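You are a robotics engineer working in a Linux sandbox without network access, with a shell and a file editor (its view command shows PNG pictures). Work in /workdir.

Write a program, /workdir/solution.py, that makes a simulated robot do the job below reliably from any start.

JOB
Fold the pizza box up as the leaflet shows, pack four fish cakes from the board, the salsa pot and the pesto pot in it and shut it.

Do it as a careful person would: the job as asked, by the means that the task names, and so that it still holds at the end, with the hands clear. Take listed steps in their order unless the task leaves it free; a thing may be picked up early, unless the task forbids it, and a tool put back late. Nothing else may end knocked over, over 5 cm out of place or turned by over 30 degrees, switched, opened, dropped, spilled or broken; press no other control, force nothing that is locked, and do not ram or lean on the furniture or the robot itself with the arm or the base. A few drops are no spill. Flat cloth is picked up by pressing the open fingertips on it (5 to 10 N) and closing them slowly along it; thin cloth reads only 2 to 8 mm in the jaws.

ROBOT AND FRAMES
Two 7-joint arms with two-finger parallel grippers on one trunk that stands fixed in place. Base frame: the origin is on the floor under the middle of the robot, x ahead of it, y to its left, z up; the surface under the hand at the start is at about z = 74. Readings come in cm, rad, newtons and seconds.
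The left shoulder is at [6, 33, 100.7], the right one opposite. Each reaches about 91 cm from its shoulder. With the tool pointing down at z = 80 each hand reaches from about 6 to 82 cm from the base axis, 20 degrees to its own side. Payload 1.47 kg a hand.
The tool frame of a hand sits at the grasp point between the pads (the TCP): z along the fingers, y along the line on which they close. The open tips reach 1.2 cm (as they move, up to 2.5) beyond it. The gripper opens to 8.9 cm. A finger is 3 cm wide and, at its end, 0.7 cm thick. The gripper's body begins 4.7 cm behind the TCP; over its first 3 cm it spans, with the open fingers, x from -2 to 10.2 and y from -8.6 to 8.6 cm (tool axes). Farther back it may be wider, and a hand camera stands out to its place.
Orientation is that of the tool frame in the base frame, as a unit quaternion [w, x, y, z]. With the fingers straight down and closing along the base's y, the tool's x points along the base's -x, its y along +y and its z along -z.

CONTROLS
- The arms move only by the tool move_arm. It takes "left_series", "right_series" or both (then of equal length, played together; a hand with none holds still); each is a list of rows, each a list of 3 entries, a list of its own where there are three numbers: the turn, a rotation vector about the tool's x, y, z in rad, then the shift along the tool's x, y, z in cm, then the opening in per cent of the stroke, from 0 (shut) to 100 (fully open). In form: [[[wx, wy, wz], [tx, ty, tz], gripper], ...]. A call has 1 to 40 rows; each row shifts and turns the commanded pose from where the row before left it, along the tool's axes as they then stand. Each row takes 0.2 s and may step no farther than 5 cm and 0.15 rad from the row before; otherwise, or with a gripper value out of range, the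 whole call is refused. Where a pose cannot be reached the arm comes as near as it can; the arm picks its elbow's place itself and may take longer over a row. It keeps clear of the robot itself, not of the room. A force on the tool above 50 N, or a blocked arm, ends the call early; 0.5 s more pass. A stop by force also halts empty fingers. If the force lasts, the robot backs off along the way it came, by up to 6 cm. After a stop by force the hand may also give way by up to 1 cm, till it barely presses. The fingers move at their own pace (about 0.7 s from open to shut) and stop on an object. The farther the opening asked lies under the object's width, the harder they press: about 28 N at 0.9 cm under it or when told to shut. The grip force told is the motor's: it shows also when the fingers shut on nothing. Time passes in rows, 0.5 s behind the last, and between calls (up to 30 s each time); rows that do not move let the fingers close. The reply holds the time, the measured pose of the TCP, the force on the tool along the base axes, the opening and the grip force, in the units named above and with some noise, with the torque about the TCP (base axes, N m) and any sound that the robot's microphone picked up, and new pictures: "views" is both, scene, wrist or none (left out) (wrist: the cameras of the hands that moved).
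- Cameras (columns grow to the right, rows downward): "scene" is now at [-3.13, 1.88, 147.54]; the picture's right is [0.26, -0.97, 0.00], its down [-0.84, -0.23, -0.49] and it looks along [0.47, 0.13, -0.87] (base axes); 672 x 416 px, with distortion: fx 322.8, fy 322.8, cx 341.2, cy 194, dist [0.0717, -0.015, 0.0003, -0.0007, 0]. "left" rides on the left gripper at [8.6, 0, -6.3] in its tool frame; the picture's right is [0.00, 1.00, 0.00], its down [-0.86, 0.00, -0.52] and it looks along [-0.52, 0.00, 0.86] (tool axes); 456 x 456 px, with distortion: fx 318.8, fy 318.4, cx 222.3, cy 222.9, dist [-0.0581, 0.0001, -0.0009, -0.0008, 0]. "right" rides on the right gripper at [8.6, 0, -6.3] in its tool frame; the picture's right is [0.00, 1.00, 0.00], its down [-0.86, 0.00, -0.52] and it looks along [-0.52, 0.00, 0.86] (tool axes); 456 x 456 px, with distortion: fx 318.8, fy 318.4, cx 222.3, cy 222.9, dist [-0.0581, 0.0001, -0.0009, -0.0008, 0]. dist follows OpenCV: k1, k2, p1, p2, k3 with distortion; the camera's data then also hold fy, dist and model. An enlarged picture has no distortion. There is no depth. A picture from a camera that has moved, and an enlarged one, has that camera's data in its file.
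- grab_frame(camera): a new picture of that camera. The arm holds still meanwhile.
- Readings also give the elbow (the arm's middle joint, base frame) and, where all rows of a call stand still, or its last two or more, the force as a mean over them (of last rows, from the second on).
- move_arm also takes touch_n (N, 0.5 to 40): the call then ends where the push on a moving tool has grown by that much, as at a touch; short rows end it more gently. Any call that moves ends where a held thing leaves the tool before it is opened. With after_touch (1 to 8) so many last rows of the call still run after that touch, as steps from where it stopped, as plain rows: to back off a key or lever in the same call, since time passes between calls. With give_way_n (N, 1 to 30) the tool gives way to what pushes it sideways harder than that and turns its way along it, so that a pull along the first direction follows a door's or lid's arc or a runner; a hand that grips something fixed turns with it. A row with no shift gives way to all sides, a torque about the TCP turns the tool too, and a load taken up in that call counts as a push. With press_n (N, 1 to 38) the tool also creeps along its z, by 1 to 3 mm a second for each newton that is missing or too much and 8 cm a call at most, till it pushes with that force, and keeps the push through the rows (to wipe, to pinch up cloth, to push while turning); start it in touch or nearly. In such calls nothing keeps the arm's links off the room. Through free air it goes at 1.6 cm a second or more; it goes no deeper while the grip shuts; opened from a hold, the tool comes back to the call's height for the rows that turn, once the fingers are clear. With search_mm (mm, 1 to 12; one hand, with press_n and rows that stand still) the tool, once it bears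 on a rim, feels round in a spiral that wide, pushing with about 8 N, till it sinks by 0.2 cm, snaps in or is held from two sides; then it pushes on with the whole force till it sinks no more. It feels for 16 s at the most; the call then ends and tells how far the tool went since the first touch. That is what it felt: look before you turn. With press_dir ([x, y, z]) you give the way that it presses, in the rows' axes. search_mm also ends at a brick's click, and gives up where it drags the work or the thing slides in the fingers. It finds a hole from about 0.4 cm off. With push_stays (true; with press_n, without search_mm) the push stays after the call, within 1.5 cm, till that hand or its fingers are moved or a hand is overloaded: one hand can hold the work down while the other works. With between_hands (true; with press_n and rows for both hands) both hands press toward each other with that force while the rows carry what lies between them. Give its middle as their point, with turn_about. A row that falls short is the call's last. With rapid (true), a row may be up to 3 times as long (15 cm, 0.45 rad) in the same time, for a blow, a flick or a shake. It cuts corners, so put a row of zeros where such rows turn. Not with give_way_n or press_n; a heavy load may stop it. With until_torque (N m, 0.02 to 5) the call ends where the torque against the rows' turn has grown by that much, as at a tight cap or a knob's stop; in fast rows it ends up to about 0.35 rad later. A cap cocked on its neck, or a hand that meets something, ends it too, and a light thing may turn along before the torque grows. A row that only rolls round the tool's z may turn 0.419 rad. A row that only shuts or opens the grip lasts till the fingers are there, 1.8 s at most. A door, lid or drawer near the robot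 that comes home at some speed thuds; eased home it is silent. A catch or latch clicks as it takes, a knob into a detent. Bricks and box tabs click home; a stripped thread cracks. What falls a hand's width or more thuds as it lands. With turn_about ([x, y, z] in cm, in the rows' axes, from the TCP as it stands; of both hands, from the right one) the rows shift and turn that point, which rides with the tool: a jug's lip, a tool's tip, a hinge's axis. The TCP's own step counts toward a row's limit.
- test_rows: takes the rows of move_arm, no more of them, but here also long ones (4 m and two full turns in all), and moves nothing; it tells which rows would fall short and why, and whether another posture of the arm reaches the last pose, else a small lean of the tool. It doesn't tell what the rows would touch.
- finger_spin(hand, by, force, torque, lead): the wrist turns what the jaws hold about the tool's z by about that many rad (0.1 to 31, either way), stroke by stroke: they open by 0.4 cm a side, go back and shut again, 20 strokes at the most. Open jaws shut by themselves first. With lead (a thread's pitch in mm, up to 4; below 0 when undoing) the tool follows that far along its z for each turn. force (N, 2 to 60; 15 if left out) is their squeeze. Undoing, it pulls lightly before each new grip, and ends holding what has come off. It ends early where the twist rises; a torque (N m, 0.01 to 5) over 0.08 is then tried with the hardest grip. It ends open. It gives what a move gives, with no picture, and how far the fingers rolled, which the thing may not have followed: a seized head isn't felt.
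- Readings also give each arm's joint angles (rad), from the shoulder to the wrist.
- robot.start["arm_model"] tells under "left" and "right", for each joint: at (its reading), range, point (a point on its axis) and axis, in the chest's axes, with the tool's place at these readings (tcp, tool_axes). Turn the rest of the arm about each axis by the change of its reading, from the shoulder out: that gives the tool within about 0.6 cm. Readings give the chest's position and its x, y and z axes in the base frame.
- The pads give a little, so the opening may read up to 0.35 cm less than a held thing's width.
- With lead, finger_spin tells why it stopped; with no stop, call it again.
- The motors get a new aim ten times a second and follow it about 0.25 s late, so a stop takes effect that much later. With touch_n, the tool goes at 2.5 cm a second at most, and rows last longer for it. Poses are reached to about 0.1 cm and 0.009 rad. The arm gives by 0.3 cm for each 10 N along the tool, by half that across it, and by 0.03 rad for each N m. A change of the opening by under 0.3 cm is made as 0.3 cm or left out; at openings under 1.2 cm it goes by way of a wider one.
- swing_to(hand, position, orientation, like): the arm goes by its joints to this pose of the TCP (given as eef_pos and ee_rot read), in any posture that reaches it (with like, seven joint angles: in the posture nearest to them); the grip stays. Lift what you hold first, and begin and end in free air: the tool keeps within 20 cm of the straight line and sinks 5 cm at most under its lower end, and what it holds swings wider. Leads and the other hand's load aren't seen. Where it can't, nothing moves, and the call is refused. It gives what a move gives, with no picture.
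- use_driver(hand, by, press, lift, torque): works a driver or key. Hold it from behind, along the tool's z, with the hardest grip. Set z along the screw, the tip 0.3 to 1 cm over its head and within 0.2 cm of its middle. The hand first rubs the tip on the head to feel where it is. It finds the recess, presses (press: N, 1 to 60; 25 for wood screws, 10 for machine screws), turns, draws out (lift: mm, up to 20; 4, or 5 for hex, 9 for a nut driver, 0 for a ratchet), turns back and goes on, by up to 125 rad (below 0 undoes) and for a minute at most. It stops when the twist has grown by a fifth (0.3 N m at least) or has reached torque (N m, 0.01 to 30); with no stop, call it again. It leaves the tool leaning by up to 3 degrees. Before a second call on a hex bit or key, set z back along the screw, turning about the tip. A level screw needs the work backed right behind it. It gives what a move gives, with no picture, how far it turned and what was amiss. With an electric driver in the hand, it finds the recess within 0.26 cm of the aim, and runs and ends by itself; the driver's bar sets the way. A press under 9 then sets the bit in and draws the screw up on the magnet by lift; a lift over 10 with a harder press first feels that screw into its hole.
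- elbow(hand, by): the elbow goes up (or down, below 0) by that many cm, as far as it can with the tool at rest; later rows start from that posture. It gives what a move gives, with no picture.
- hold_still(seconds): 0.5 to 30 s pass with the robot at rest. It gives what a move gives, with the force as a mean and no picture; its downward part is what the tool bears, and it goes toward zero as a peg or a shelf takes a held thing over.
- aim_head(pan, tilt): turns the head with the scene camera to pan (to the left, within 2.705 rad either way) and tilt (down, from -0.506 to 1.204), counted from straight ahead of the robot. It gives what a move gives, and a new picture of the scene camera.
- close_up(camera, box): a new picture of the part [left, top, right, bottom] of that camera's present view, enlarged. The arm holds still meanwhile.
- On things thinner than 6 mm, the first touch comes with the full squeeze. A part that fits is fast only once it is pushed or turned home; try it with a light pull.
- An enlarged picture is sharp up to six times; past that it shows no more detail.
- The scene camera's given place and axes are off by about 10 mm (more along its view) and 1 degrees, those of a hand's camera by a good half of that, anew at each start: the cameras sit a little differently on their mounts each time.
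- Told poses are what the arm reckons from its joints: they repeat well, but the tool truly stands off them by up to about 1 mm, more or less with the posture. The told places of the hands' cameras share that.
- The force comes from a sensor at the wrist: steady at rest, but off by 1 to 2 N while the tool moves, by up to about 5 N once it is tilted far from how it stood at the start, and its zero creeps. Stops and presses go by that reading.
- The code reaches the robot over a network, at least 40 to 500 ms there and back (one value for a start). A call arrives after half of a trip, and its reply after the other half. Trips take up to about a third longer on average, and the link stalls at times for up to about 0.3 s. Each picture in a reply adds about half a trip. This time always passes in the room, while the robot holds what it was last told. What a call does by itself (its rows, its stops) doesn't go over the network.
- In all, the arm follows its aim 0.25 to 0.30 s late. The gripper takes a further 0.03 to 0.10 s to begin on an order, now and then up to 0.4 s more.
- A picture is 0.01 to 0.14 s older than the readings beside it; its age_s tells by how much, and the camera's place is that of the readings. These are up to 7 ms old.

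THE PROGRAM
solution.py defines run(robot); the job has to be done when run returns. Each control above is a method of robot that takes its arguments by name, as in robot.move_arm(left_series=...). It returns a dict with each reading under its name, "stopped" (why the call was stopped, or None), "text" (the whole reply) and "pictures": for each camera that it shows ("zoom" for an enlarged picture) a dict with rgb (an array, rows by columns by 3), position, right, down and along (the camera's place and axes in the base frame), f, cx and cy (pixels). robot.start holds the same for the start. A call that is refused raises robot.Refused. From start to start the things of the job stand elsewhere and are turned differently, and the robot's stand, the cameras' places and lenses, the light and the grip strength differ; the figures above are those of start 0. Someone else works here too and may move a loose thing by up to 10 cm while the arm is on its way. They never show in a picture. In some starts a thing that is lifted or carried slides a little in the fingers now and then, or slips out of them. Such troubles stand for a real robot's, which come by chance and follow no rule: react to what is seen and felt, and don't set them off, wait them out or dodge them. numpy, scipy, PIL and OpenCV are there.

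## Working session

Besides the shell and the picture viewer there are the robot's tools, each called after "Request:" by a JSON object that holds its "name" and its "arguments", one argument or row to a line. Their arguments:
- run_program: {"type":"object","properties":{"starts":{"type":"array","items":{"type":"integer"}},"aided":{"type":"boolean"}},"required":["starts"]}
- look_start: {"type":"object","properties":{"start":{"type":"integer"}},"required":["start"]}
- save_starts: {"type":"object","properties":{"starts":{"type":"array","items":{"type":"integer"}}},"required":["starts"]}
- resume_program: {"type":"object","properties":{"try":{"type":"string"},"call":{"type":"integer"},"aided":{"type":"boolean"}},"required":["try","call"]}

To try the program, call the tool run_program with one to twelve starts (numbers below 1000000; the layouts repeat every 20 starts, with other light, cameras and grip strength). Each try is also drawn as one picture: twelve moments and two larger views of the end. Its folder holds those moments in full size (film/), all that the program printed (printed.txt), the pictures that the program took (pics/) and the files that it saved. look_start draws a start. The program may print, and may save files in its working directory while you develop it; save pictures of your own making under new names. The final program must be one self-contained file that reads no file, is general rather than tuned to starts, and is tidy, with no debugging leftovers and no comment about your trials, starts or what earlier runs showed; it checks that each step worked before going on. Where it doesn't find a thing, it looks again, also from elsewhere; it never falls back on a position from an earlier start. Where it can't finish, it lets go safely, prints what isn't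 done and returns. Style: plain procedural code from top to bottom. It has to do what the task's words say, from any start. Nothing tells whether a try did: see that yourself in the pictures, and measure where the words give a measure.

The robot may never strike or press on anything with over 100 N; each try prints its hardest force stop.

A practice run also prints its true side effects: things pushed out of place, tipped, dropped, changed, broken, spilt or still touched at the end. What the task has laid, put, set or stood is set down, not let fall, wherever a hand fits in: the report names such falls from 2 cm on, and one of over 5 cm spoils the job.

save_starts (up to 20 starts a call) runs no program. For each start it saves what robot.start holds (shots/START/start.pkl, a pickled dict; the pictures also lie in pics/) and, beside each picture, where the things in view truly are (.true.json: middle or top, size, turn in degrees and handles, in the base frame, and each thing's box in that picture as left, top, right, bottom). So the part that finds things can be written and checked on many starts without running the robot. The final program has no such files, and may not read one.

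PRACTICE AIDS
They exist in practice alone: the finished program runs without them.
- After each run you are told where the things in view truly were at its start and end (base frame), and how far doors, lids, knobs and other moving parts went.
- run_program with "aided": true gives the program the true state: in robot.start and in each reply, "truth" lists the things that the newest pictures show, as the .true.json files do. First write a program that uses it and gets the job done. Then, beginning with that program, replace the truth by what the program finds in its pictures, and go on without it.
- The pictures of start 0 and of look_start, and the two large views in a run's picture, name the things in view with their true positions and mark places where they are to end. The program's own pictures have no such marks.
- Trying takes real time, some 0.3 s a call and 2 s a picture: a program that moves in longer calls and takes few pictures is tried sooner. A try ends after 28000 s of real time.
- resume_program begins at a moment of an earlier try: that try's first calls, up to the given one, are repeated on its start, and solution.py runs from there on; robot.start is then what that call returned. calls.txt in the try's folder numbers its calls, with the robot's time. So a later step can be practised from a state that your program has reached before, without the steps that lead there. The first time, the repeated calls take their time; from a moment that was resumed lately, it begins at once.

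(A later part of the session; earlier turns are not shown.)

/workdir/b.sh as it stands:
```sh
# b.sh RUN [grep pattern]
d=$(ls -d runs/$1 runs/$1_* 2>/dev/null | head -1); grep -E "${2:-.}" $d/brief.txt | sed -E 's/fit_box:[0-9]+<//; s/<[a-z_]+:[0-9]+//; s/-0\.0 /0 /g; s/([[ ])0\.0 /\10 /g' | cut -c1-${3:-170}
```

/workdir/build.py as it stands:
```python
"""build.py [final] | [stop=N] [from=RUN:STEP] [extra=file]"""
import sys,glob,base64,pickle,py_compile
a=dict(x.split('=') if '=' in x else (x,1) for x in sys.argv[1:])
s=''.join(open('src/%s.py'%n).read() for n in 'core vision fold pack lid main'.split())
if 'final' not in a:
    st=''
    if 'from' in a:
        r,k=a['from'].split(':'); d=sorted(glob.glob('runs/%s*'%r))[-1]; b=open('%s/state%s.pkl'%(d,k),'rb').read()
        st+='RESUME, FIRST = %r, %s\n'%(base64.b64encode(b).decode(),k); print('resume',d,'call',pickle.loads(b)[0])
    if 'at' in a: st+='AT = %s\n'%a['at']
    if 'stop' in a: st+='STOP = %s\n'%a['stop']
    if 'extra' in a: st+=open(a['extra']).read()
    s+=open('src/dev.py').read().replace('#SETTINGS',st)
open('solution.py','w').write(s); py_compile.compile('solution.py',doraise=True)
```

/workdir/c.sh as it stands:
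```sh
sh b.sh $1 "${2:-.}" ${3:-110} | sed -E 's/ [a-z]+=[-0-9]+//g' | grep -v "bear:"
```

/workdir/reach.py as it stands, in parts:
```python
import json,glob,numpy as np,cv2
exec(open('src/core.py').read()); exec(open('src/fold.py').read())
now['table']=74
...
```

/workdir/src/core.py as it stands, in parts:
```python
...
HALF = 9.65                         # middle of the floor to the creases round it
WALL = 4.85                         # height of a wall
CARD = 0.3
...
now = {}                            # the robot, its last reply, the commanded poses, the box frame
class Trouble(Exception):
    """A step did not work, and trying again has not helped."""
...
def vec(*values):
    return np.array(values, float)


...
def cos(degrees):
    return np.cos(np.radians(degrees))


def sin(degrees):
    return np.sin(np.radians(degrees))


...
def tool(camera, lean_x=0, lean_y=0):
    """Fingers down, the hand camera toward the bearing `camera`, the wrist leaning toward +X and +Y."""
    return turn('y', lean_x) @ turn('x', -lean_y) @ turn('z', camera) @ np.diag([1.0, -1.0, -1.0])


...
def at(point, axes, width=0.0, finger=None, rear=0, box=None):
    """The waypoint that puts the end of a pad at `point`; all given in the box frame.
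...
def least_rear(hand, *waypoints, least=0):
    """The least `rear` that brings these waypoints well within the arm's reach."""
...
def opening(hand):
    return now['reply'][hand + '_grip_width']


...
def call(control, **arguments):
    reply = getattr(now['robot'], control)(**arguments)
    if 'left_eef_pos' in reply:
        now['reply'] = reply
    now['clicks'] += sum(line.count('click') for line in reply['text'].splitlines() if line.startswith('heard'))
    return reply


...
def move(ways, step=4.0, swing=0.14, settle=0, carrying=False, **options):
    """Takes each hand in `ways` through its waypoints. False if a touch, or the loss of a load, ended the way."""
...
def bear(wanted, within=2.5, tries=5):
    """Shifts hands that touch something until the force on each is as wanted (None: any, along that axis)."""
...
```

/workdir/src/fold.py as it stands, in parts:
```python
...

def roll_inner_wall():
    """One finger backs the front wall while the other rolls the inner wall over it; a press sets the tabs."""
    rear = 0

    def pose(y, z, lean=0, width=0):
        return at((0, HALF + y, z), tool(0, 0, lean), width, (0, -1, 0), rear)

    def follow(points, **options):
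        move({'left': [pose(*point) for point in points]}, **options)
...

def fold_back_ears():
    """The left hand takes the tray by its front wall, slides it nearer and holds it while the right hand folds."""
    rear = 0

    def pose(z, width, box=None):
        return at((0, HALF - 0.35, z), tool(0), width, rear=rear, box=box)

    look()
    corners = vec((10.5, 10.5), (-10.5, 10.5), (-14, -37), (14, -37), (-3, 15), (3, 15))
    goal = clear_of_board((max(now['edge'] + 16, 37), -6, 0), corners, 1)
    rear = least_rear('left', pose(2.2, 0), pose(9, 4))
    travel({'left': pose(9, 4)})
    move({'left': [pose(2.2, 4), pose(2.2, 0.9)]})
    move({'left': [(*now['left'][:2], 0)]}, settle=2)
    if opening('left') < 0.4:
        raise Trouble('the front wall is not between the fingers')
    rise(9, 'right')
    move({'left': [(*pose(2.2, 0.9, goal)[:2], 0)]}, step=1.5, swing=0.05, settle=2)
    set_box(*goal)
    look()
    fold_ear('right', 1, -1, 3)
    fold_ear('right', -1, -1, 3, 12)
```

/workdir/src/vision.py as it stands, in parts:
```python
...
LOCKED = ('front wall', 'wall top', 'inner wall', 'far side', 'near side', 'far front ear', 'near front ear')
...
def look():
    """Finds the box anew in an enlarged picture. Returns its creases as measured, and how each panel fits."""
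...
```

Request:
{"name": "resume_program", "arguments": {
  "try": "067_start4",
  "call": 121,
  "aided": true
}}

```text
start 4: the program ran to its end; ended at 296 s after 24 calls; force stops 0; side effects: cake box is still touched; picture: runs/072_start4/film.png
truly, at the start (base frame, cm): pizza box middle [50.4, -31.0, 74.1], turned -177.0 degrees; fish cake middle [55.0, 1.9, 76.2], turned -167.0 degrees; pizza box inside top [50.4, -31.2, 74.3], turned -177.0 degrees; fish cake middle [61.7, -3.2, 76.2], turned 143.0 degrees; fish cake middle [60.2, 8.7, 76.2], turned -67.0 degrees; fish cake middle [66.9, 3.6, 76.2], turned -117.0 degrees; salsa pot middle [72.4, 10.8, 76.5], turned -37.0 degrees; pesto pot middle [65.7, 15.8, 76.5], turned -17.0 degrees; pizza box back wall middle [51.0, -43.1, 74.1], turned to -0.0 degrees (shut 90.0, open 0.0); pizza box right side middle [38.3, -31.7, 74.1], turned to 0.0 degrees (shut 90.0, open 0.0); pizza box left side middle [62.4, -30.3, 74.1], turned to 0.0 degrees (shut 90.0, open 0.0); pizza box front wall middle [49.7, -18.9, 74.1], turned to -0.0 degrees (shut 90.0, open 0.0); pizza box right back ear middle [39.0, -43.7, 74.1], turned to 0.0 degrees (shut 90.0, open 0.0); pizza box wall top middle [49.6, -16.2, 74.1], turned to -0.0 degrees (shut 90.0, open 0.0); pizza box left back ear middle [63.1, -42.4, 74.1], turned to 0.0 degrees (shut 90.0, open 0.0); pizza box right front ear middle [37.7, -19.4, 74.1], turned to -0.0 degrees (shut 90.0, open 0.0)
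truly, at the end (base frame, cm): pizza box middle [52.1, -31.3, 74.1], turned -179.0 degrees; pizza box inside top [52.1, -31.5, 74.3], turned -179.0 degrees; pesto pot middle [65.7, 15.8, 76.5], turned -17.0 degrees; pizza box wall top middle [51.9, -22.0, 79.0], turned to 80.7 degrees (shut 90.0, open 0.0); pizza box inner wall middle [51.9, -22.4, 76.7], turned to 98.3 degrees (shut 90.0, open 0.0); pizza box front wall middle [51.9, -21.7, 76.6], turned to 89.5 degrees (shut 90.0, open 0.0); pizza box back wall middle [52.3, -43.4, 74.1], turned to 0.0 degrees (shut 90.0, open 0.0); pizza box right front ear middle [45.1, -22.1, 76.6], turned to 89.6 degrees (shut 90.0, open 0.0); pizza box right side middle [42.4, -31.5, 76.6], turned to 88.8 degrees (shut 90.0, open 0.0); pizza box left side middle [61.7, -31.2, 76.6], turned to 89.6 degrees (shut 90.0, open 0.0); pizza box left front ear middle [58.7, -21.9, 76.6], turned to 89.6 degrees (shut 90.0, open 0.0); pizza box right back ear middle [42.4, -43.5, 76.5], turned to -4.2 degrees (shut 90.0, open 0.0); pizza box lid middle [52.5, -55.0, 74.1], turned to -0.0 degrees (shut 90.0, open 0.0); pizza box right lid wing middle [41.4, -55.5, 74.2], turned to 0.0 degrees (shut 90.0, open 0.0); pizza box left lid wing middle [63.5, -55.1, 74.2], turned to 0.0 degrees (shut 90.0, open 0.0); pizza box lid flap middle [52.6, -66.1, 74.2], turned to 0.0 degrees (shut 90.0, open 0.0)
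truly, parts that move: pizza box back wall turns from 90 (shut) to 0 (open) degrees: -0 at the start, -0 to -0 on the way, 0 at the end; pizza box right side turns from 90 (shut) to 0 (open) degrees: 0 at the start, 0 to 91.6 on the way, 88.8 at the end; pizza box left side turns from 90 (shut) to 0 (open) degrees: 0 at the start, 0 to 90 on the way, 89.6 at the end; pizza box front wall turns from 90 (shut) to 0 (open) degrees: -0 at the start, -0 to 90.5 on the way, 89.5 at the end; pizza box right back ear turns from 90 (shut) to 0 (open) degrees: 0 at the start, -4.2 to 0 on the way, -4.2 at the end; pizza box wall top turns from 90 (shut) to 0 (open) degrees: -0 at the start, -0 to 97.7 on the way, 80.7 at the end; pizza box left back ear turns from 90 (shut) to 0 (open) degrees: 0 at the start, 0 to 0 on the way, 0 at the end; pizza box right front ear turns from 90 (shut) to 0 (open) degrees: -0 at the start, -0 to 101.9 on the way, 89.6 at the end
  ! 136 exp:1239 stopped in row 8 (left hand): the held thing left the tool; the commanded pose is now the measured one
t296 145 fw=90 iw=98 lbe=-14 lfe=90 ls=90 rbe=-4 rfe=90 rs=89 wt=81
```

```bash
cd /workdir && sh c.sh 072
```

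```text
== step 4 exp call 121
   fit 122 look:526 [52.0 -31.3 0.8] share 0.91/130 box[0.07 -0.19 0.15](13/13)(0/0)(0/0)
rear 15
123 t245 exp:1227 L[-0.1 17.4 4.2] F[-0.2 0 0.3] w6.0 g0.0
124 t250 exp:1228 L[0 9.9 6.5] F[-0.9 4.1 3.9] w0.3 g24.8
       pinch fw:84.0 wt:9.5 iw:-4.8 lfe:88.4 rfe:88.5 ls:82.1 rs:82.9 sum 88.7
125 t253 exp:1229 L[0 14.0 1.6] F[-0.9 4.5 6.8] w0.3 g24.7
       0 fw:0 wt:95.4 iw:9.6 lfe:79.5 rfe:83.8 ls:82.1 rs:82.9 sum 105.0
       in fw:0 wt:95.4 iw:9.6 lfe:79.5 rfe:83.8 ls:82.1 rs:82.9 sum 105.0
126 t257 exp:1231 L[0 14.0 1.6] F[-1.1 4.4 6.6] w0.3 g24.9 R[0.1 -2.1 0.8] F[-0.1 -0.9 32.2] w0.0 g22.3 
       held fw:0 wt:96.5 iw:8.5 lfe:79.5 rfe:83.8 ls:82.1 rs:82.9 sum 105.0
       out fw:0 wt:88.7 iw:13.7 lfe:79.4 rfe:83.8 ls:82.1 rs:82.9 sum 102.4
130 t265 exp:1233 L[-0.1 14.2 2.6] F[-0.1 0.2 0.0] w3.0 g0.1
       back fw:17.7 wt:55.3 iw:1.5 lfe:79.4 rfe:83.8 ls:82.1 rs:82.9 sum 74.5
131 t267 exp:1234 L[0 20.8 4.1] F[-0.3 0.3 0.0] w0.0 g23.0 
       out fw:17.7 wt:54.2 iw:1.5 lfe:79.4 rfe:83.8 ls:82.1 rs:82.9 sum 73.4
132 t270 exp:1235 L[0.1 11.2 5.8] F[-0.3 1.0 1.4] w5.0 g0.0
       a fw:53.2 wt:79.3 iw:4.2 lfe:81.0 rfe:83.8 ls:81.3 rs:82.9 sum 136.7
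133 t273 exp:1236 L[0 8.9 5.0] F[-0.9 5.3 4.0] w4.4 g2.4
       b fw:82.0 wt:72.1 iw:4.1 lfe:95.4 rfe:93.9 ls:81.5 rs:82.2 sum 158.2
134 t275 exp:1237 L[0 8.2 3.5] F[0.4 0.9 3.1] w5.0 g0.8
       c fw:88.5 wt:87.9 iw:7.3 lfe:92.4 rfe:101.9 ls:88.8 rs:89.3 sum 183.7
135 t276 exp:1238 L[0.1 8.0 3.6] F[-1.3 2.5 8.2] w4.5 g2.0
       d fw:88.9 wt:92.9 iw:12.6 lfe:89.5 rfe:99.8 ls:89.5 rs:91.6 sum 194.4
136 t279 exp:1239 L[-0.1 8.3 1.5] F[0 0.2 5.9] w2.9 g2.1
  ! 136 exp:1239 stopped in row 8 (left hand): the held thing left the tool; the commanded pose is now the mea
137 t281 exp:1239 R[0 -2.0 0.8] F[-2.7 0.2 35.1] w0.0 g22.0 
138 t282 exp:1239 L[-0.1 8.3 1.5] F[-1.1 -0.1 3.2] w3.0 g2.6 
       e fw:90.2 wt:97.4 iw:54.5 lfe:89.7 rfe:89.7 ls:90.0 rs:90.2 sum 242.1
139 t284 exp:1240 L[-0.1 8.9 1.6] F[2.2 -5.2 -6.4] w1.8 g7.3
       f fw:88.8 wt:77.3 iw:91.5 lfe:89.5 rfe:89.5 ls:89.7 rs:88.5 sum 257.6
140 t286 exp:1241 L[-0.1 8.9 1.6] F[-1.9 -1.3 2.2] w1.8 g7.4 
       sunk fw:88.8 wt:77.2 iw:91.7 lfe:89.5 rfe:89.5 ls:89.7 rs:88.5 sum 257.7
141 t289 exp:1242 L[0 9.3 1.5] F[-6.8 4.0 9.7] w1.0 g25.3
       shut fw:90.0 wt:71.9 iw:108.3 lfe:89.6 rfe:89.6 ls:89.6 rs:88.4 sum 270.2
142 t290 exp:1243 L[0.1 9.3 1.6] F[-0.1 0.3 0.2] w3.0 g0.0
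       open fw:89.6 wt:77.4 iw:101.5 lfe:89.6 rfe:89.6 ls:89.6 rs:88.6 sum 268.5
143 t292 exp:1244 L[0 9.2 6.4] F[-0.3 0.2 0.0] w0.0 g20.8 
144 t294 exp:1245 L[0.1 9.2 5.6] F[-1.5 2.1 7.6] w0.0 g22.1
  ! 144 exp:1245 heard: click, click
       press fw:90.3 wt:80.7 iw:98.4 lfe:89.8 rfe:90.5 ls:89.6 rs:88.8 sum 269.4
145 t296 exp:1246 L[0 9.3 8.3] F[-0.2 0.7 0.1] w0.0 g20.7 
       end fw:89.5 wt:80.7 iw:98.3 lfe:89.6 rfe:89.6 ls:89.6 rs:88.8 sum 268.5
```

```bash
cd /workdir && python3 - <<'EOF'
s=open('src/fold.py').read()
a=s.index('def roll_inner_wall'); b=s.index('def fold_back_ears')
new='''def crease_inner_wall():
    """Pinches the upright inner wall and bends both of its creases against the table, so that they roll easily."""
    rear = 0

    def outer(y, z, lean, width):
        return at((0, HALF + y, z), tool(0, 0, lean), width, (0, 1, 0), rear)

    def pinch(wall, lean, radius, width=0.0):
        """The jaws on the inner wall, with the card bent at `radius` from the front wall's crease."""
        bend = vec(0, HALF + radius * cos(wall), CARD / 2 + radius * sin(wall))
        return at(bend + (5.9 - radius) * vec(0, sin(lean), cos(lean)), tool(0, 0, lean), width, rear=rear)

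    look()
    rear = least_rear('left', pinch(0, -15, WALL), pinch(90, 0, WALL))
    way = [outer(*point) for point in ((11, 8, 10, 6), (10.6, 3.5, 10, 6), (8, 4, 15, 5), (5, 5.6, 20, 4), (2.5, 6.6, 12, 3))]
    move({'left': way + [pinch(88, 2, WALL, width) for width in (2, 0.9, 0)]}, step=1.5, settle=3)
    move({'left': [pinch(wall, min(90 - wall, 30), WALL + 0.6) for wall in range(80, -1, -10)]}, step=1, settle=2)
    if not bear({'left': (None, -3, 15)}, within=3.5):
        raise Trouble('the inner wall is not held by the fingers')
    move({'left': [pinch(0, lean, WALL) for lean in (25, 15, 5, -5, -15)]}, step=0.6, settle=2)
    bear({'left': (None, 10, 6)}, within=3)
    call('hold_still', seconds=3)
    move({'left': [pinch(0, -12, WALL), pinch(15, -5, WALL)] + [pinch(15, 0, WALL, 3)] * 2 + [outer(6.5, 10, 0, 3)]}, step=1)


def roll_inner_wall():
    """One finger backs the front wall while the other rolls the inner wall over it; a press sets the tabs."""
    rear, clicks = 0, now['clicks']

    def pose(y, z, lean=0, width=0):
        return at((0, HALF + y, z), tool(0, 0, lean), width, (0, -1, 0), rear)

    def follow(points, **options):
        move({'left': [pose(*point) for point in points]}, **options)

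    crease_inner_wall()
    rear = least_rear('left', pose(-2.4, 1, 0, 2.6), pose(-1.8, 7, 0, 3))
    for attempt in range(4):
        follow([(10, 10, 10), (10, 4, 10)])
        follow([(7.5, 4.2, 15), (5, 5.4, 25, 1), (2.8, 6.1, 35, 3), (0.8, 6.6, 42, 4.5), (-0.6, 6.8, 48, 5)], step=1.5, settle=2)
        follow([(-1.7, 6.8, 50, 4.6), (-2.75, 6.4, 48, 4.4), (-3.2, 5.7, 46, 4.9), (-3.55, 5, 42, 5.05)], step=0.5, settle=2)
        follow([(-3.7, 3.8, 28, 4.4), (-3.5, 2.6, 14, 3.8), (-3, 1.7, 3, 3.2), (-2.7, 0.9, 0, 2.9)], step=0.5, settle=2)
        for squeeze in range(3):
            # The jaws rise while the tabs slide over the floor, and sink when these reach their slots.
            follow([(-2.1, 1.1, 0, 2.3), (-1.7, 1.3, 0, 1.9), (-1.3, 1.6, 0, 1.5)], step=0.25, settle=3)
            follow([(-1.3, 1, 0, 1.5), (-0.35, 0.6 + 0.5 * squeeze)], step=0.25, settle=4)
            if opening('left') < 1.15:
                break
            follow([(-1.5, 1.7, 0, 2.1), (-2, 1.4, 0, 2.4), (-2.2, 0.9, 0, 2.5)], step=0.4, settle=1)
        follow([(-1.8, 1.2, 0, 3)] * 3)
        follow([(-1.8, 7, 0, 3), (-0.4, 7), (-0.4, 6)])
        follow([(-0.4, 4.5 - 0.15 * attempt)], step=0.4, settle=3)
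        follow([(-0.4, 10)])
        if now['clicks'] >= clicks + 2:
            now['folds'].update(dict.fromkeys(LOCKED, 90))
            return
    raise Trouble('the tabs did not click into their slots')


'''
open('src/fold.py','w').write(s[:a]+new+s[b:])
EOF
python3 build.py from=067_start4:4 stop=4
```

```text
resume runs/067_start4 call 121
```

Request:
{"name": "resume_program", "arguments": {
  "try": "067_start4",
  "call": 121,
  "aided": true
}}

```text
start 4: the program ran to its end; ended at 391 s after 67 calls; force stops 0; side effects: none; picture: runs/073_start4/film.png
truly, at the start (base frame, cm): pizza box middle [50.4, -31.0, 74.1], turned -177.0 degrees; fish cake middle [55.0, 1.9, 76.2], turned -167.0 degrees; pizza box inside top [50.4, -31.2, 74.3], turned -177.0 degrees; fish cake middle [61.7, -3.2, 76.2], turned 143.0 degrees; fish cake middle [60.2, 8.7, 76.2], turned -67.0 degrees; fish cake middle [66.9, 3.6, 76.2], turned -117.0 degrees; salsa pot middle [72.4, 10.8, 76.5], turned -37.0 degrees; pesto pot middle [65.7, 15.8, 76.5], turned -17.0 degrees; pizza box back wall middle [51.0, -43.1, 74.1], turned to -0.0 degrees (shut 90.0, open 0.0); pizza box right side middle [38.3, -31.7, 74.1], turned to 0.0 degrees (shut 90.0, open 0.0); pizza box left side middle [62.4, -30.3, 74.1], turned to 0.0 degrees (shut 90.0, open 0.0); pizza box front wall middle [49.7, -18.9, 74.1], turned to -0.0 degrees (shut 90.0, open 0.0); pizza box right back ear middle [39.0, -43.7, 74.1], turned to 0.0 degrees (shut 90.0, open 0.0); pizza box wall top middle [49.6, -16.2, 74.1], turned to -0.0 degrees (shut 90.0, open 0.0); pizza box left back ear middle [63.1, -42.4, 74.1], turned to 0.0 degrees (shut 90.0, open 0.0); pizza box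 right front ear middle [37.7, -19.4, 74.1], turned to -0.0 degrees (shut 90.0, open 0.0)
truly, at the end (base frame, cm): pizza box middle [51.7, -31.2, 74.1], turned -180.0 degrees; fish cake middle [55.0, 1.9, 76.2], turned -167.0 degrees; pizza box inside top [51.7, -31.4, 74.3], turned -180.0 degrees; fish cake middle [61.7, -3.2, 76.2], turned 143.0 degrees; fish cake middle [60.2, 8.7, 76.2], turned -67.0 degrees; fish cake middle [66.9, 3.6, 76.2], turned -117.0 degrees; salsa pot middle [72.4, 10.8, 76.5], turned -37.0 degrees; pesto pot middle [65.7, 15.8, 76.5], turned -17.0 degrees; pizza box back wall middle [51.8, -43.3, 74.1], turned to -0.0 degrees (shut 90.0, open 0.0); pizza box right back ear middle [41.8, -43.3, 76.5], turned to -4.2 degrees (shut 90.0, open 0.0); pizza box left back ear middle [62.3, -43.0, 76.5], turned to -14.4 degrees (shut 90.0, open 0.0); pizza box lid middle [51.9, -54.8, 74.1], turned to -0.0 degrees (shut 90.0, open 0.0); pizza box left side middle [61.5, -31.1, 76.6], turned to 87.4 degrees (shut 90.0, open 0.0); pizza box right side middle [41.8, -31.3, 76.6], turned to 84.2 degrees (shut 90.0, open 0.0); pizza box left lid wing middle [63.0, -55.1, 74.2], turned to 0.0 degrees (shut 90.0, open 0.0); pizza box right lid wing middle [40.9, -55.2, 74.2], turned to 0.0 degrees (shut 90.0, open 0.0)
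truly, parts that move: pizza box back wall turns from 90 (shut) to 0 (open) degrees: -0 at the start, -0 to 0.1 on the way, -0 at the end; pizza box right side turns from 90 (shut) to 0 (open) degrees: 0 at the start, 0 to 90.2 on the way, 84.2 at the end; pizza box left side turns from 90 (shut) to 0 (open) degrees: 0 at the start, 0 to 90.2 on the way, 87.4 at the end; pizza box front wall turns from 90 (shut) to 0 (open) degrees: -0 at the start, -0 to 91.1 on the way, 51.4 at the end; pizza box right back ear turns from 90 (shut) to 0 (open) degrees: 0 at the start, -4.2 to 0 on the way, -4.2 at the end; pizza box wall top turns from 90 (shut) to 0 (open) degrees: -0 at the start, -0 to 58.5 on the way, 31.9 at the end; pizza box left back ear turns from 90 (shut) to 0 (open) degrees: 0 at the start, -14.4 to 0 on the way, -14.4 at the end; pizza box right front ear turns from 90 (shut) to 0 (open) degrees: -0 at the start, -0 to 95.6 on the way, 83.8 at the end
  ! 136 roll_inner_wall:860 stopped in row 3 (left hand): the held thing left the tool; the commanded pose is now the measured one
  ! 146 roll_inner_wall:856 stopped in row 10 (left hand): the held thing left the tool; the commanded pose is now the measured one
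  ! 149 roll_inner_wall:859 stopped in row 8 (left hand): the held thing left the tool; the commanded pose is now the measured one
  ! 160 roll_inner_wall:856 stopped in row 9 (left hand): the held thing left the tool; the commanded pose is now the measured one
  ! 163 roll_inner_wall:859 stopped in row 8 (left hand): the held thing left the tool; the commanded pose is now the measured one
  ! 174 roll_inner_wall:856 stopped in row 10 (left hand): the held thing left the tool; the commanded pose is now the measured one
  ! 175 roll_inner_wall:856 stopped in row 1 (left hand): the held thing left the tool; the commanded pose is now the measured one
  ! 178 roll_inner_wall:859 stopped in row 8 (left hand): the held thing left the tool; the commanded pose is now the measured one
FAILED at 185 roll_inner_wall box[0.27 0.00 -0.85] fw=51 iw=72 lbe=-14 lfe=85 ls=88 rbe=-4 rfe=84 rs=84 wt=32
Stopped: the tabs did not click into their slots. Not done: roll the inner wall into its slots; fold the back ears in; fold the back wall up; fold the wings and the flap in; pack the box; shut the box
t390 188 fw=51 iw=72 lbe=-14 lfe=85 ls=87 rbe=-4 rfe=84 rs=84 wt=32
```

```bash
cd /workdir && sh b.sh 073 . 130; python3 build.py from=067_start1:4 stop=4
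```

```text
== step 4 roll_inner_wall call 121
   fit 122 look:526 [52.0 -31.3 0.8] share 0.91/130 box[0.07 -0.19 0.15] fs=84(13/13) ffe=83(0/0) fbe=-14(0/0) ns=119(26/26) nfe=8
123 t249 crease_inner_wall:830 L[0 10.0 6.4] F[-1.1 4.5 4.8] w0.3 g24.5 fw=84 iw=-4 lbe=-14 lfe=88 ls=82 rbe=-4 rfe=88 rs=83 wt=10
124 t252 crease_inner_wall:831 L[0 15.3 1.3] F[0.4 -1.0 7.1] w0.3 g25.2 fw=-0 iw=25 lfe=80 rfe=84 wt=34
125 t254 bear:218 L[0 15.3 1.2] F[-0.7 -0.3 10.9] w0.3 g24.6 iw=26 wt=32
126 t255 bear:218 L[0.1 15.3 1.2] F[-0.7 -2.3 12.4] w0.3 g25.3 iw=29 wt=29
127 t259 crease_inner_wall:834 L[0 14.6 1.4] F[-2.5 8.4 8.7] w0.3 g25.3 iw=69 wt=37
128 t260 bear:218 L[0 14.6 1.4] F[-2.2 7.9 6.5] w0.3 g25.0 
129 t264 crease_inner_wall:836 L[0 14.6 1.4] F[-1.9 7.6 6.0] w0.3 g24.5 R[0.1 -2.1 0.8] F[-0.2 -1.0 32.2] w0.0 g21.9 
130 t267 crease_inner_wall:837 L[-0.1 14.7 10.1] F[0.1 0.3 0.0] w3.0 g0.0 fw=17 iw=38 wt=19
131 t269 roll_inner_wall:853 L[-0.2 19.8 3.9] F[-0.4 0.2 0.2] w0.0 g22.3 
132 t272 roll_inner_wall:854 L[-0.1 11.1 4.9] F[-0.6 1.9 2.1] w5.0 g0.7 fw=72 iw=50 lfe=86 rfe=86 wt=26
133 t275 roll_inner_wall:855 L[-0.1 8.2 3.5] F[-1.1 2.1 5.5] w5.0 g1.8 fw=91 iw=67 lfe=95 rfe=96 wt=34
134 t278 roll_inner_wall:856 L[0 8.0 3.3] F[-7.8 9.1 30.5] w3.2 g10.8 iw=102 lfe=92 ls=84 rfe=92 wt=31
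135 t281 roll_inner_wall:859 L[0 8.7 2.5] F[1.8 -4.8 9.2] w1.8 g10.1 fw=90 iw=116 lfe=90 ls=87 rfe=90 rs=87 wt=45
136 t283 roll_inner_wall:860 L[-0.3 8.9 1.3] F[0.5 -0.3 0.5] w1.6 g1.7 iw=121 wt=48
  ! 136 roll_inner_wall:860 stopped in row 3 (left hand): the held thing left the tool; the commanded pose is now the measured one
137 t285 roll_inner_wall:860 R[0.1 -2.1 0.8] F[-2.8 -1.0 34.5] w0.0 g22.4 
138 t287 roll_inner_wall:860 L[-0.2 9.2 1.2] F[-6.2 4.1 6.9] w0.9 g25.4 wt=58
139 t289 roll_inner_wall:864 L[-0.1 9.2 1.5] F[-0.8 -2.2 -0.6] w3.0 g1.0 iw=117 wt=47
140 t290 roll_inner_wall:865 L[0 9.3 6.3] F[-0.3 0.3 0.9] w0.0 g22.3 fw=51 iw=80 lfe=85 rfe=84 rs=84 wt=31
141 t293 roll_inner_wall:866 L[0 8.9 5.5] F[-1.6 -0.3 8.1] w0.0 g21.8 iw=89 ls=89 rfe=88 rs=89 wt=33
142 t294 roll_inner_wall:867 L[0.1 9.3 10.2] F[-0.1 0.1 0.2] w0.0 g22.7 iw=71 ls=88 rfe=84 rs=84 wt=29
143 t296 roll_inner_wall:853 L[0 19.7 4.2] F[-0.8 0.2 0.0] w0.0 g22.7 
144 t298 roll_inner_wall:854 L[0 10.9 5.1] F[-0.7 0.3 0.4] w5.0 g0.1 
145 t302 roll_inner_wall:855 L[0 8.2 3.6] F[-0.5 3.1 2.2] w4.9 g1.3 fw=81 iw=78 lfe=88 rfe=88 wt=31
146 t305 roll_inner_wall:856 L[0 8.3 1.5] F[-1.2 2.4 5.5] w2.8 g2.7 fw=89 iw=110 rs=86 wt=43
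  ! 146 roll_inner_wall:856 stopped in row 10 (left hand): the held thing left the tool; the commanded pose is now the measured on
147 t307 roll_inner_wall:856 R[0.1 -2.1 0.8] F[-1.1 -2.3 33.5] w0.0 g22.3 
148 t308 roll_inner_wall:856 L[0 8.3 1.5] F[-2.0 1.3 2.9] w2.8 g1.8 
149 t311 roll_inner_wall:859 L[-0.1 8.9 1.6] F[0.9 -3.5 -2.8] w1.5 g3.0 iw=120 rfe=90 wt=49
  ! 149 roll_inner_wall:859 stopped in row 8 (left hand): the held thing left the tool; the commanded pose is now the measured one
150 t313 roll_inner_wall:859 R[0.1 -2.1 0.8] F[-3.1 -2.6 35.0] w0.0 g22.1 
151 t314 roll_inner_wall:859 L[-0.1 9.0 1.7] F[-0.1 -1.8 -2.4] w1.5 g2.1 
152 t317 roll_inner_wall:860 L[0 9.2 1.6] F[-5.1 2.4 9.0] w0.9 g27.9 wt=58
153 t318 roll_inner_wall:864 L[0 9.4 1.5] F[0.5 -2.2 -0.1] w3.0 g1.7 iw=117 wt=48
154 t320 roll_inner_wall:865 L[0 9.3 6.3] F[0.3 0.1 1.1] w0.0 g22.8 fw=51 iw=79 lfe=85 rfe=84 rs=84 wt=32
155 t322 roll_inner_wall:866 L[0 8.9 5.4] F[-0.9 -1.0 9.4] w0.0 g22.0 fw=53 iw=88 lfe=87 ls=90 rfe=88 rs=90 wt=34
156 t324 roll_inner_wall:867 L[0 9.3 10.2] F[-0.1 -0.1 0.3] w0.0 g22.7 fw=51 iw=71 lfe=85 ls=88 rfe=84 rs=84 wt=30
157 t325 roll_inner_wall:853 L[0 19.7 4.2] F[0 0.0 0.1] w0.0 g22.8 
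158 t328 roll_inner_wall:854 L[0 10.9 5.1] F[-0.7 -0.1 -0.1] w5.0 g0.1 
159 t331 roll_inner_wall:855 L[0 8.2 3.5] F[-0.4 3.0 2.2] w5.0 g1.0 fw=80 iw=77 lfe=88 rfe=88 wt=32
160 t334 roll_inner_wall:856 L[-0.1 8.3 1.3] F[0.1 -0.1 0.1] w3.0 g1.2 fw=89 iw=108 rfe=90 rs=86 wt=44
  ! 160 roll_inner_wall:856 stopped in row 9 (left hand): the held thing left the tool; the commanded pose is now the measured one
161 t336 roll_inner_wall:856 R[0.1 -2.1 0.8] F[-0.9 -1.0 34.6] w0.0 g22.2 
162 t337 roll_inner_wall:856 L[-0.1 8.3 1.3] F[-2.6 1.3 1.6] w3.0 g1.8 
163 t340 roll_inner_wall:859 L[0.2 9.0 1.7] F[-0.7 -2.0 -3.7] w1.5 g3.3 iw=120 wt=49
  ! 163 roll_inner_wall:859 stopped in row 8 (left hand): the held thing left the tool; the commanded pose is now the measured one
164 t342 roll_inner_wall:859 R[0.1 -2.1 0.8] F[-0.7 -1.1 34.9] w0.0 g22.3 
165 t343 roll_inner_wall:859 L[0 9.0 1.8] F[3.0 -0.7 -1.4] w1.5 g2.7 
166 t345 roll_inner_wall:860 L[0 9.3 1.6] F[-1.8 6.2 11.6] w0.9 g25.2 fw=91 lfe=90 wt=58
167 t347 roll_inner_wall:864 L[-0.2 9.3 1.5] F[-1.1 -1.8 1.2] w3.0 g0.1 iw=115 wt=47
168 t348 roll_inner_wall:865 L[-0.1 9.3 6.3] F[0 -0.2 1.1] w0.0 g23.2 fw=51 iw=79 lfe=85 rfe=84 rs=84 wt=32
169 t351 roll_inner_wall:866 L[-0.1 8.8 5.4] F[-1.3 -1.0 10.9] w0.0 g22.3 fw=54 iw=88 lfe=88 ls=90 rfe=88 rs=90 wt=34
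170 t352 roll_inner_wall:867 L[-0.1 9.2 10.2] F[-0.4 -0.1 0.2] w0.0 g22.5 fw=52 iw=72 lfe=85 ls=88 rfe=84 rs=84 wt=31
171 t354 roll_inner_wall:853 L[-0.2 19.7 4.2] F[-0.3 0.2 0.3] w0.0 g22.4 
172 t357 roll_inner_wall:854 L[-0.1 10.9 5.0] F[-0.7 -0.1 0.1] w5.0 g0.0 
173 t360 roll_inner_wall:855 L[-0.1 8.3 3.5] F[-0.8 4.0 3.0] w4.9 g1.1 fw=83 iw=75 lfe=89 rfe=88
174 t365 roll_inner_wall:856 L[-0.3 8.3 1.2] F[-1.1 4.4 8.9] w3.0 g1.3 fw=89 iw=107 rfe=90 rs=86 wt=44
  ! 174 roll_inner_wall:856 stopped in row 10 (left hand): the held thing left the tool; the commanded pose is now the measured on
175 t366 roll_inner_wall:856 R[0.1 -2.1 0.9] F[0.4 0.8 3.2] w0.0 g22.1 
  ! 175 roll_inner_wall:856 stopped in row 1 (left hand): the held thing left the tool; the commanded pose is now the measured one
176 t368 roll_inner_wall:856 R[0.1 -2.1 0.8] F[0.4 -2.2 32.0] w0.0 g22.2 
177 t369 roll_inner_wall:856 L[-0.1 8.3 1.2] F[-2.6 1.0 1.1] w3.0 g1.6 
178 t371 roll_inner_wall:859 L[0 9.0 1.9] F[-0.7 -1.7 -3.9] w1.5 g2.6 iw=120 wt=49
  ! 178 roll_inner_wall:859 stopped in row 8 (left hand): the held thing left the tool; the commanded pose is now the measured one
179 t373 roll_inner_wall:859 R[0.1 -2.1 0.8] F[-0.6 -1.1 34.6] w0.0 g22.5 
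180 t374 roll_inner_wall:859 L[0 9.0 1.8] F[2.3 -0.8 0.5] w1.5 g3.1 
181 t377 roll_inner_wall:860 L[0 9.3 1.6] F[-0.9 3.9 11.0] w0.9 g27.3 wt=58
182 t379 roll_inner_wall:864 L[-0.2 9.3 1.4] F[-0.6 -2.3 -0.4] w3.0 g0.5 iw=114 wt=48
183 t380 roll_inner_wall:865 L[-0.1 9.3 6.2] F[-0.6 0.3 0.7] w0.0 g22.7 fw=52 iw=79 lfe=85 rfe=84 rs=84 wt=33
184 t383 roll_inner_wall:866 L[-0.1 8.9 5.4] F[-2.0 0 12.6] w0.0 g22.1 fw=53 iw=88 lfe=88 ls=90 rfe=88 rs=90 wt=35
185 t384 roll_inner_wall:867 L[0 9.3 10.2] F[0 -0.1 0.1] w0.0 g22.9 fw=51 iw=72 lfe=85 ls=88 rfe=84 rs=84 wt=32
FAILED at 185 roll_inner_wall box[0.27 0.00 -0.85] fw=51 iw=72 lbe=-14 lfe=85 ls=88 rbe=-4 rfe=84 rs=84 wt=32
Traceback (most recent call last):
  File "solution.py", line 1228, in wrapped
    try: step()
         ~~~~^^
  File "solution.py", line 871, in roll_inner_wall
    raise Trouble('the tabs did not click into their slots')
<run_path>.Trouble: the tabs did not click into their slots
187 t387 let_go:1109 L[0 9.3 10.1] F[-0.4 0 -0.3] w1.2 g0.0 R[0.1 -2.1 0.9] F[0.8 0.7 3.9] w1.2 g0.0 
188 t390 let_go:1110 L[0.1 19.2 26.1] F[-0.2 -0.3 0.2] w1.2 g0.0 R[-0.3 -11.8 14.9] F[0.3 0.4 0.3] w1.2 g0.0 
resume runs/067_start1 call 128
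```

Request:
{"name": "resume_program", "arguments": {
  "try": "067_start1",
  "call": 128,
  "aided": true
}}

```text
start 1: the program ran to its end; ended at 355 s after 58 calls; force stops 0; side effects: none; picture: runs/074_start1/film.png
truly, at the start (base frame, cm): pizza box middle [47.9, -19.7, 74.1], turned -159.0 degrees; fish cake middle [48.1, 16.7, 76.2], turned -106.0 degrees; pizza box inside top [47.9, -19.9, 74.3], turned -159.0 degrees; fish cake middle [36.8, 12.7, 76.2], turned -156.0 degrees; fish cake middle [40.6, 20.4, 76.2], turned -56.0 degrees; fish cake middle [44.3, 9.0, 76.2], turned 154.0 degrees; salsa pot middle [52.1, 24.8, 76.5], turned -26.0 degrees; pesto pot middle [44.5, 28.5, 76.5], turned -6.0 degrees; pizza box front wall middle [43.6, -8.4, 74.1], turned to -0.0 degrees (shut 90.0, open 0.0); pizza box wall top middle [42.7, -5.9, 74.1], turned to -0.0 degrees (shut 90.0, open 0.0); pizza box inner wall middle [41.7, -3.4, 74.1], turned to 0.0 degrees (shut 90.0, open 0.0); pizza box right front ear middle [32.3, -12.5, 74.1], turned to -0.0 degrees (shut 90.0, open 0.0); pizza box left front ear middle [54.8, -4.0, 74.1], turned to -0.0 degrees (shut 90.0, open 0.0); pizza box right side middle [36.6, -24.0, 74.1], turned to 0.0 degrees (shut 90.0, open 0.0); pizza box left side middle [59.2, -15.5, 74.1], turned to 0.0 degrees (shut 90.0, open 0.0); board middle [44.4, 18.7, 74.6], turned -26.0 degrees
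truly, at the end (base frame, cm): pizza box middle [38.1, -20.5, 74.2], turned -179.0 degrees; fish cake middle [48.1, 16.7, 76.2], turned -106.0 degrees; pizza box inside top [38.1, -20.6, 74.3], turned -179.0 degrees; fish cake middle [36.8, 12.7, 76.2], turned -156.0 degrees; fish cake middle [40.6, 20.4, 76.2], turned -56.0 degrees; fish cake middle [44.3, 9.0, 76.2], turned 154.0 degrees; salsa pot middle [52.1, 24.8, 76.5], turned -26.0 degrees; pesto pot middle [44.5, 28.5, 76.5], turned -6.0 degrees; pizza box back wall middle [38.4, -32.5, 74.2], turned to -0.0 degrees (shut 90.0, open 0.0); pizza box right back ear middle [28.2, -32.7, 76.5], turned to -6.2 degrees (shut 90.0, open 0.0); pizza box left back ear middle [48.7, -32.2, 76.5], turned to -12.7 degrees (shut 90.0, open 0.0); pizza box lid middle [38.6, -44.1, 74.1], turned to 0.0 degrees (shut 90.0, open 0.0); pizza box right side middle [28.2, -20.7, 76.6], turned to 84.6 degrees (shut 90.0, open 0.0); pizza box left side middle [47.9, -20.2, 76.6], turned to 86.9 degrees (shut 90.0, open 0.0); pizza box right lid wing middle [27.5, -44.7, 74.2], turned to 0.0 degrees (shut 90.0, open 0.0); pizza box left lid wing middle [49.7, -44.2, 74.2], turned to 0.0 degrees (shut 90.0, open 0.0)
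truly, parts that move: pizza box front wall turns from 90 (shut) to 0 (open) degrees: -0 at the start, -0.1 to 91.1 on the way, 51.5 at the end; pizza box wall top turns from 90 (shut) to 0 (open) degrees: -0 at the start, -0 to 58.9 on the way, 31.9 at the end; pizza box inner wall turns from 90 (shut) to 0 (open) degrees: 0 at the start, -4.4 to 121.5 on the way, 71.8 at the end; pizza box right front ear turns from 90 (shut) to 0 (open) degrees: -0 at the start, -0 to 95.3 on the way, 83.1 at the end; pizza box left front ear turns from 90 (shut) to 0 (open) degrees: -0 at the start, -0 to 96.6 on the way, 84.9 at the end; pizza box right side turns from 90 (shut) to 0 (open) degrees: 0 at the start, 0 to 90.2 on the way, 84.6 at the end; pizza box left side turns from 90 (shut) to 0 (open) degrees: 0 at the start, 0 to 90.2 on the way, 86.9 at the end; pizza box back wall turns from 90 (shut) to 0 (open) degrees: 0 at the start, 0 to 0 on the way, -0 at the end
  ! 143 roll_inner_wall:860 stopped in row 1 (left hand): the held thing left the tool; the commanded pose is now the measured one
  ! 153 roll_inner_wall:856 stopped in row 9 (left hand): the held thing left the tool; the commanded pose is now the measured one
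  ! 166 roll_inner_wall:859 stopped in row 7 (left hand): the held thing left the tool; the commanded pose is now the measured one
FAILED at 183 roll_inner_wall box[0.16 -0.01 0.02] fw=52 iw=72 lbe=-13 lfe=85 ls=87 rbe=-6 rfe=83 rs=85 wt=32
Stopped: the tabs did not click into their slots. Not done: roll the inner wall into its slots; fold the back ears in; fold the back wall up; fold the wings and the flap in; pack the box; shut the box
t355 186 fw=52 iw=72 lbe=-13 lfe=85 ls=87 rbe=-6 rfe=83 rs=85 wt=32
```

```bash
cd /workdir && sh b.sh 074 . 130
```

```text
== step 4 roll_inner_wall call 128
   fit 129 look:526 [38.3 -20.5 1.0] share 0.97/148 box[0.06 -0.21 0.02] fs=86(18/18) ffe=83(0/0) fbe=-14(0/0) ns=136(26/26) nfe=8
130 t233 crease_inner_wall:830 L[0.2 9.9 5.9] F[-0.9 3.6 3.5] w0.3 g15.7 fw=83 iw=-4 lbe=-13 lfe=88 ls=84 rbe=-6 rfe=88 rs=83 wt=1
131 t237 crease_inner_wall:831 L[0.2 15.0 0.8] F[0.9 -2.0 7.5] w0.3 g16.3 fw=-0 iw=24 lfe=83 rfe=82 wt=34
132 t238 bear:218 L[0.2 15.0 0.8] F[-0.5 -0.8 11.8] w0.3 g15.9 iw=26 wt=32
133 t239 bear:218 L[0.2 15.0 0.8] F[-1.4 -0.9 15.1] w0.3 g15.4 iw=29 wt=28
134 t243 crease_inner_wall:834 L[0.3 14.6 1.0] F[2.0 6.4 4.6] w0.3 g15.7 iw=65 wt=40
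135 t244 bear:218 L[0.3 14.6 0.9] F[0.1 9.9 8.4] w0.3 g15.7 
136 t248 crease_inner_wall:836 L[0.3 14.6 0.9] F[0.2 9.8 8.4] w0.3 g16.2 R[0 -2.0 0.8] F[-0.4 -2.5 33.5] w0.0 g22.1 
137 t251 crease_inner_wall:837 L[0.1 14.7 9.7] F[-0.1 -0.1 -0.3] w3.0 g0.2 fw=18 iw=36 wt=21
138 t253 roll_inner_wall:853 L[0.1 19.7 3.7] F[-0.1 0.1 0.0] w0.0 g23.0 
139 t256 roll_inner_wall:854 L[0 10.8 4.7] F[-0.9 1.7 1.0] w5.0 g0.7 fw=74 iw=43 lfe=87 rfe=86 wt=27
140 t259 roll_inner_wall:855 L[0.1 7.9 3.3] F[-0.7 2.0 4.8] w5.0 g1.4 fw=91 iw=61 lfe=97 rfe=95 wt=38
141 t262 roll_inner_wall:856 L[0.3 7.9 2.3] F[-7.1 6.8 32.6] w3.2 g11.9 iw=105 lfe=92 rfe=92 rs=85 wt=36
142 t265 roll_inner_wall:859 L[0.2 8.9 1.5] F[3.9 -5.1 2.9] w1.4 g0.0 iw=120 lfe=90 ls=87 rfe=90 rs=87 wt=51
143 t266 roll_inner_wall:860 L[0 8.8 1.3] F[0.9 -1.1 -0.1] w1.6 g3.2 iw=122 wt=47
  ! 143 roll_inner_wall:860 stopped in row 1 (left hand): the held thing left the tool; the commanded pose is now the measured one
144 t268 roll_inner_wall:860 R[0 -2.0 0.8] F[-0.8 -1.0 34.5] w0.0 g21.7 
145 t270 roll_inner_wall:860 L[0 9.1 1.1] F[-2.1 0.2 9.0] w0.9 g20.4 wt=59
146 t271 roll_inner_wall:864 L[0 9.3 1.2] F[-0.2 -2.7 -0.7] w3.1 g1.4 iw=117 wt=47
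147 t273 roll_inner_wall:865 L[0 9.3 6.0] F[0.2 -0.2 1.0] w0.0 g22.0 fw=52 iw=79 lfe=85 rfe=83 rs=85 wt=30
148 t275 roll_inner_wall:866 L[0 8.8 5.1] F[-2.8 -1.7 10.3] w0.0 g22.4 fw=54 iw=89 lfe=87 ls=90 rfe=87 rs=90 wt=32
149 t276 roll_inner_wall:867 L[0 9.3 10.0] F[-0.1 -0.3 -0.1] w0.0 g22.8 fw=50 iw=70 lfe=85 ls=87 rfe=83 rs=85 wt=28
150 t278 roll_inner_wall:853 L[0 19.7 4.0] F[0 -0.1 0.1] w0.0 g22.5 
151 t280 roll_inner_wall:854 L[0 10.7 4.9] F[0 0.1 0.0] w5.0 g0.1 
152 t284 roll_inner_wall:855 L[0.1 8.0 3.4] F[0 2.9 1.8] w4.9 g1.1 fw=79 iw=77 lfe=88 rfe=88 rs=83 wt=31
153 t286 roll_inner_wall:856 L[-0.1 8.3 0.9] F[0.5 -0.8 -0.7] w2.9 g1.5 fw=89 iw=109 rfe=90 rs=86 wt=42
  ! 153 roll_inner_wall:856 stopped in row 9 (left hand): the held thing left the tool; the commanded pose is now the measured one
154 t288 roll_inner_wall:856 R[-0.1 -2.0 0.8] F[-2.6 -0.6 36.1] w0.0 g22.9 
155 t290 roll_inner_wall:856 L[0 8.3 0.9] F[-2.0 -1.5 -0.6] w2.9 g2.1 
156 t292 roll_inner_wall:859 L[0.1 9.0 1.6] F[-0.8 -2.7 -3.5] w1.5 g3.1 iw=121 lfe=90 wt=48
157 t295 roll_inner_wall:860 L[0.2 9.3 1.3] F[-5.5 3.1 13.1] w0.9 g21.7 wt=59
158 t296 roll_inner_wall:864 L[0.1 9.3 1.2] F[0.7 -2.3 -0.2] w3.0 g1.1 iw=115 wt=48
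159 t297 roll_inner_wall:865 L[0.1 9.3 6.0] F[-0.2 -0.3 0.8] w0.0 g22.9 fw=52 iw=78 lfe=85 rfe=83 rs=85 wt=31
160 t300 roll_inner_wall:866 L[0.1 8.9 5.0] F[-1.7 -2.4 11.6] w0.0 g21.9 fw=54 iw=89 lfe=88 ls=90 rfe=88 rs=90 wt=34
161 t301 roll_inner_wall:867 L[0.1 9.3 10.0] F[-0.1 -0.2 -0.1] w0.0 g22.7 fw=51 iw=71 lfe=85 ls=87 rfe=83 rs=85 wt=30
162 t303 roll_inner_wall:853 L[0.1 19.7 4.0] F[0.1 -0.2 0.1] w0.0 g22.7 
163 t305 roll_inner_wall:854 L[0.1 10.7 5.0] F[-0.1 -0.1 -0.0] w5.0 g0.1 
164 t308 roll_inner_wall:855 L[0.2 8.1 3.4] F[0.2 3.4 1.8] w5.0 g1.0 fw=79 iw=76 lfe=88 rfe=88 rs=83
165 t311 roll_inner_wall:856 L[0.1 8.3 1.1] F[0.4 -0.2 3.4] w3.0 g1.8 fw=89 iw=108 rfe=90 rs=86 wt=43
166 t313 roll_inner_wall:859 L[0.1 9.1 1.5] F[0.4 -0.4 -0.1] w1.4 g2.9 iw=121 lfe=90 wt=50
  ! 166 roll_inner_wall:859 stopped in row 7 (left hand): the held thing left the tool; the commanded pose is now the measured one
167 t315 roll_inner_wall:859 R[-0.1 -2.0 0.8] F[-2.9 -0.5 36.5] w0.0 g22.0 
168 t316 roll_inner_wall:859 L[0 9.1 1.5] F[3.0 -1.2 -1.8] w1.4 g3.3 
169 t319 roll_inner_wall:860 L[0 9.3 1.3] F[-1.8 4.6 14.7] w0.9 g26.5 rs=88 wt=59
170 t320 roll_inner_wall:864 L[-0.1 9.3 1.1] F[-0.6 -2.9 -0.7] w3.0 g1.7 iw=115 wt=48
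171 t322 roll_inner_wall:865 L[-0.2 9.2 5.9] F[-0.3 -0.2 0.7] w0.0 g22.5 fw=52 iw=78 lfe=85 rfe=83 rs=84 wt=33
172 t325 roll_inner_wall:866 L[-0.2 8.8 5.0] F[-3.6 -1.0 15.8] w0.0 g22.1 fw=55 iw=88 lfe=88 ls=90 rfe=88 rs=90 wt=34
173 t327 roll_inner_wall:867 L[-0.1 9.2 10.0] F[-0.1 -0.1 0.0] w0.0 g22.6 fw=52 iw=72 lfe=85 ls=87 rfe=83 rs=85 wt=31
174 t328 roll_inner_wall:853 L[-0.1 19.7 3.9] F[-0.1 -0.2 0.5] w0.0 g22.4 
175 t331 roll_inner_wall:854 L[-0.1 10.7 4.9] F[-0.2 -0.1 0.0] w5.0 g0.1 
176 t334 roll_inner_wall:855 L[0 8.1 3.4] F[-0.3 4.8 2.7] w5.0 g1.7 fw=83 iw=74 lfe=89 rfe=88 rs=83
177 t337 roll_inner_wall:856 L[-0.1 8.3 1.0] F[-0.4 3.1 7.4] w3.0 g2.6 fw=89 iw=107 rs=86 wt=44
178 t340 roll_inner_wall:859 L[-0.1 9.1 1.6] F[-1.4 0.5 0.5] w1.5 g3.0 iw=120 wt=50
179 t343 roll_inner_wall:860 L[0 9.3 1.1] F[-3.4 4.3 12.8] w0.9 g23.6 rfe=90 rs=88 wt=59
180 t344 roll_inner_wall:864 L[-0.1 9.2 1.2] F[-0.2 -2.7 -0.6] w3.1 g1.0 iw=114 wt=48
181 t346 roll_inner_wall:865 L[-0.1 9.3 6.0] F[0.1 -0.4 1.1] w0.0 g22.6 fw=51 iw=78 lfe=85 rfe=83 rs=85 wt=33
182 t348 roll_inner_wall:866 L[-0.1 8.8 5.0] F[-4.3 0.1 18.5] w0.0 g22.0 fw=54 iw=88 lfe=88 ls=90 rfe=88 rs=90 wt=34
183 t349 roll_inner_wall:867 L[-0.1 9.2 9.9] F[-0.1 -0.4 0.1] w0.0 g21.9 fw=52 iw=72 lfe=85 ls=87 rfe=83 rs=85 wt=32
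FAILED at 183 roll_inner_wall box[0.16 -0.01 0.02] fw=52 iw=72 lbe=-13 lfe=85 ls=87 rbe=-6 rfe=83 rs=85 wt=32
Traceback (most recent call last):
  File "solution.py", line 1228, in wrapped
    try: step()
         ~~~~^^
  File "solution.py", line 871, in roll_inner_wall
    raise Trouble('the tabs did not click into their slots')
<run_path>.Trouble: the tabs did not click into their slots
185 t352 let_go:1109 L[-0.1 9.2 9.8] F[0 -0.2 0.0] w1.2 g0.0 R[-0.1 -2.0 0.9] F[0.7 0.3 3.0] w1.2 g0.1 
186 t355 let_go:1110 L[-0.1 19.2 25.8] F[0 -0.3 -0.1] w1.2 g0.0 R[-0.5 -11.9 15.4] F[0.1 0.1 0.4] w1.2 g0.0 
```

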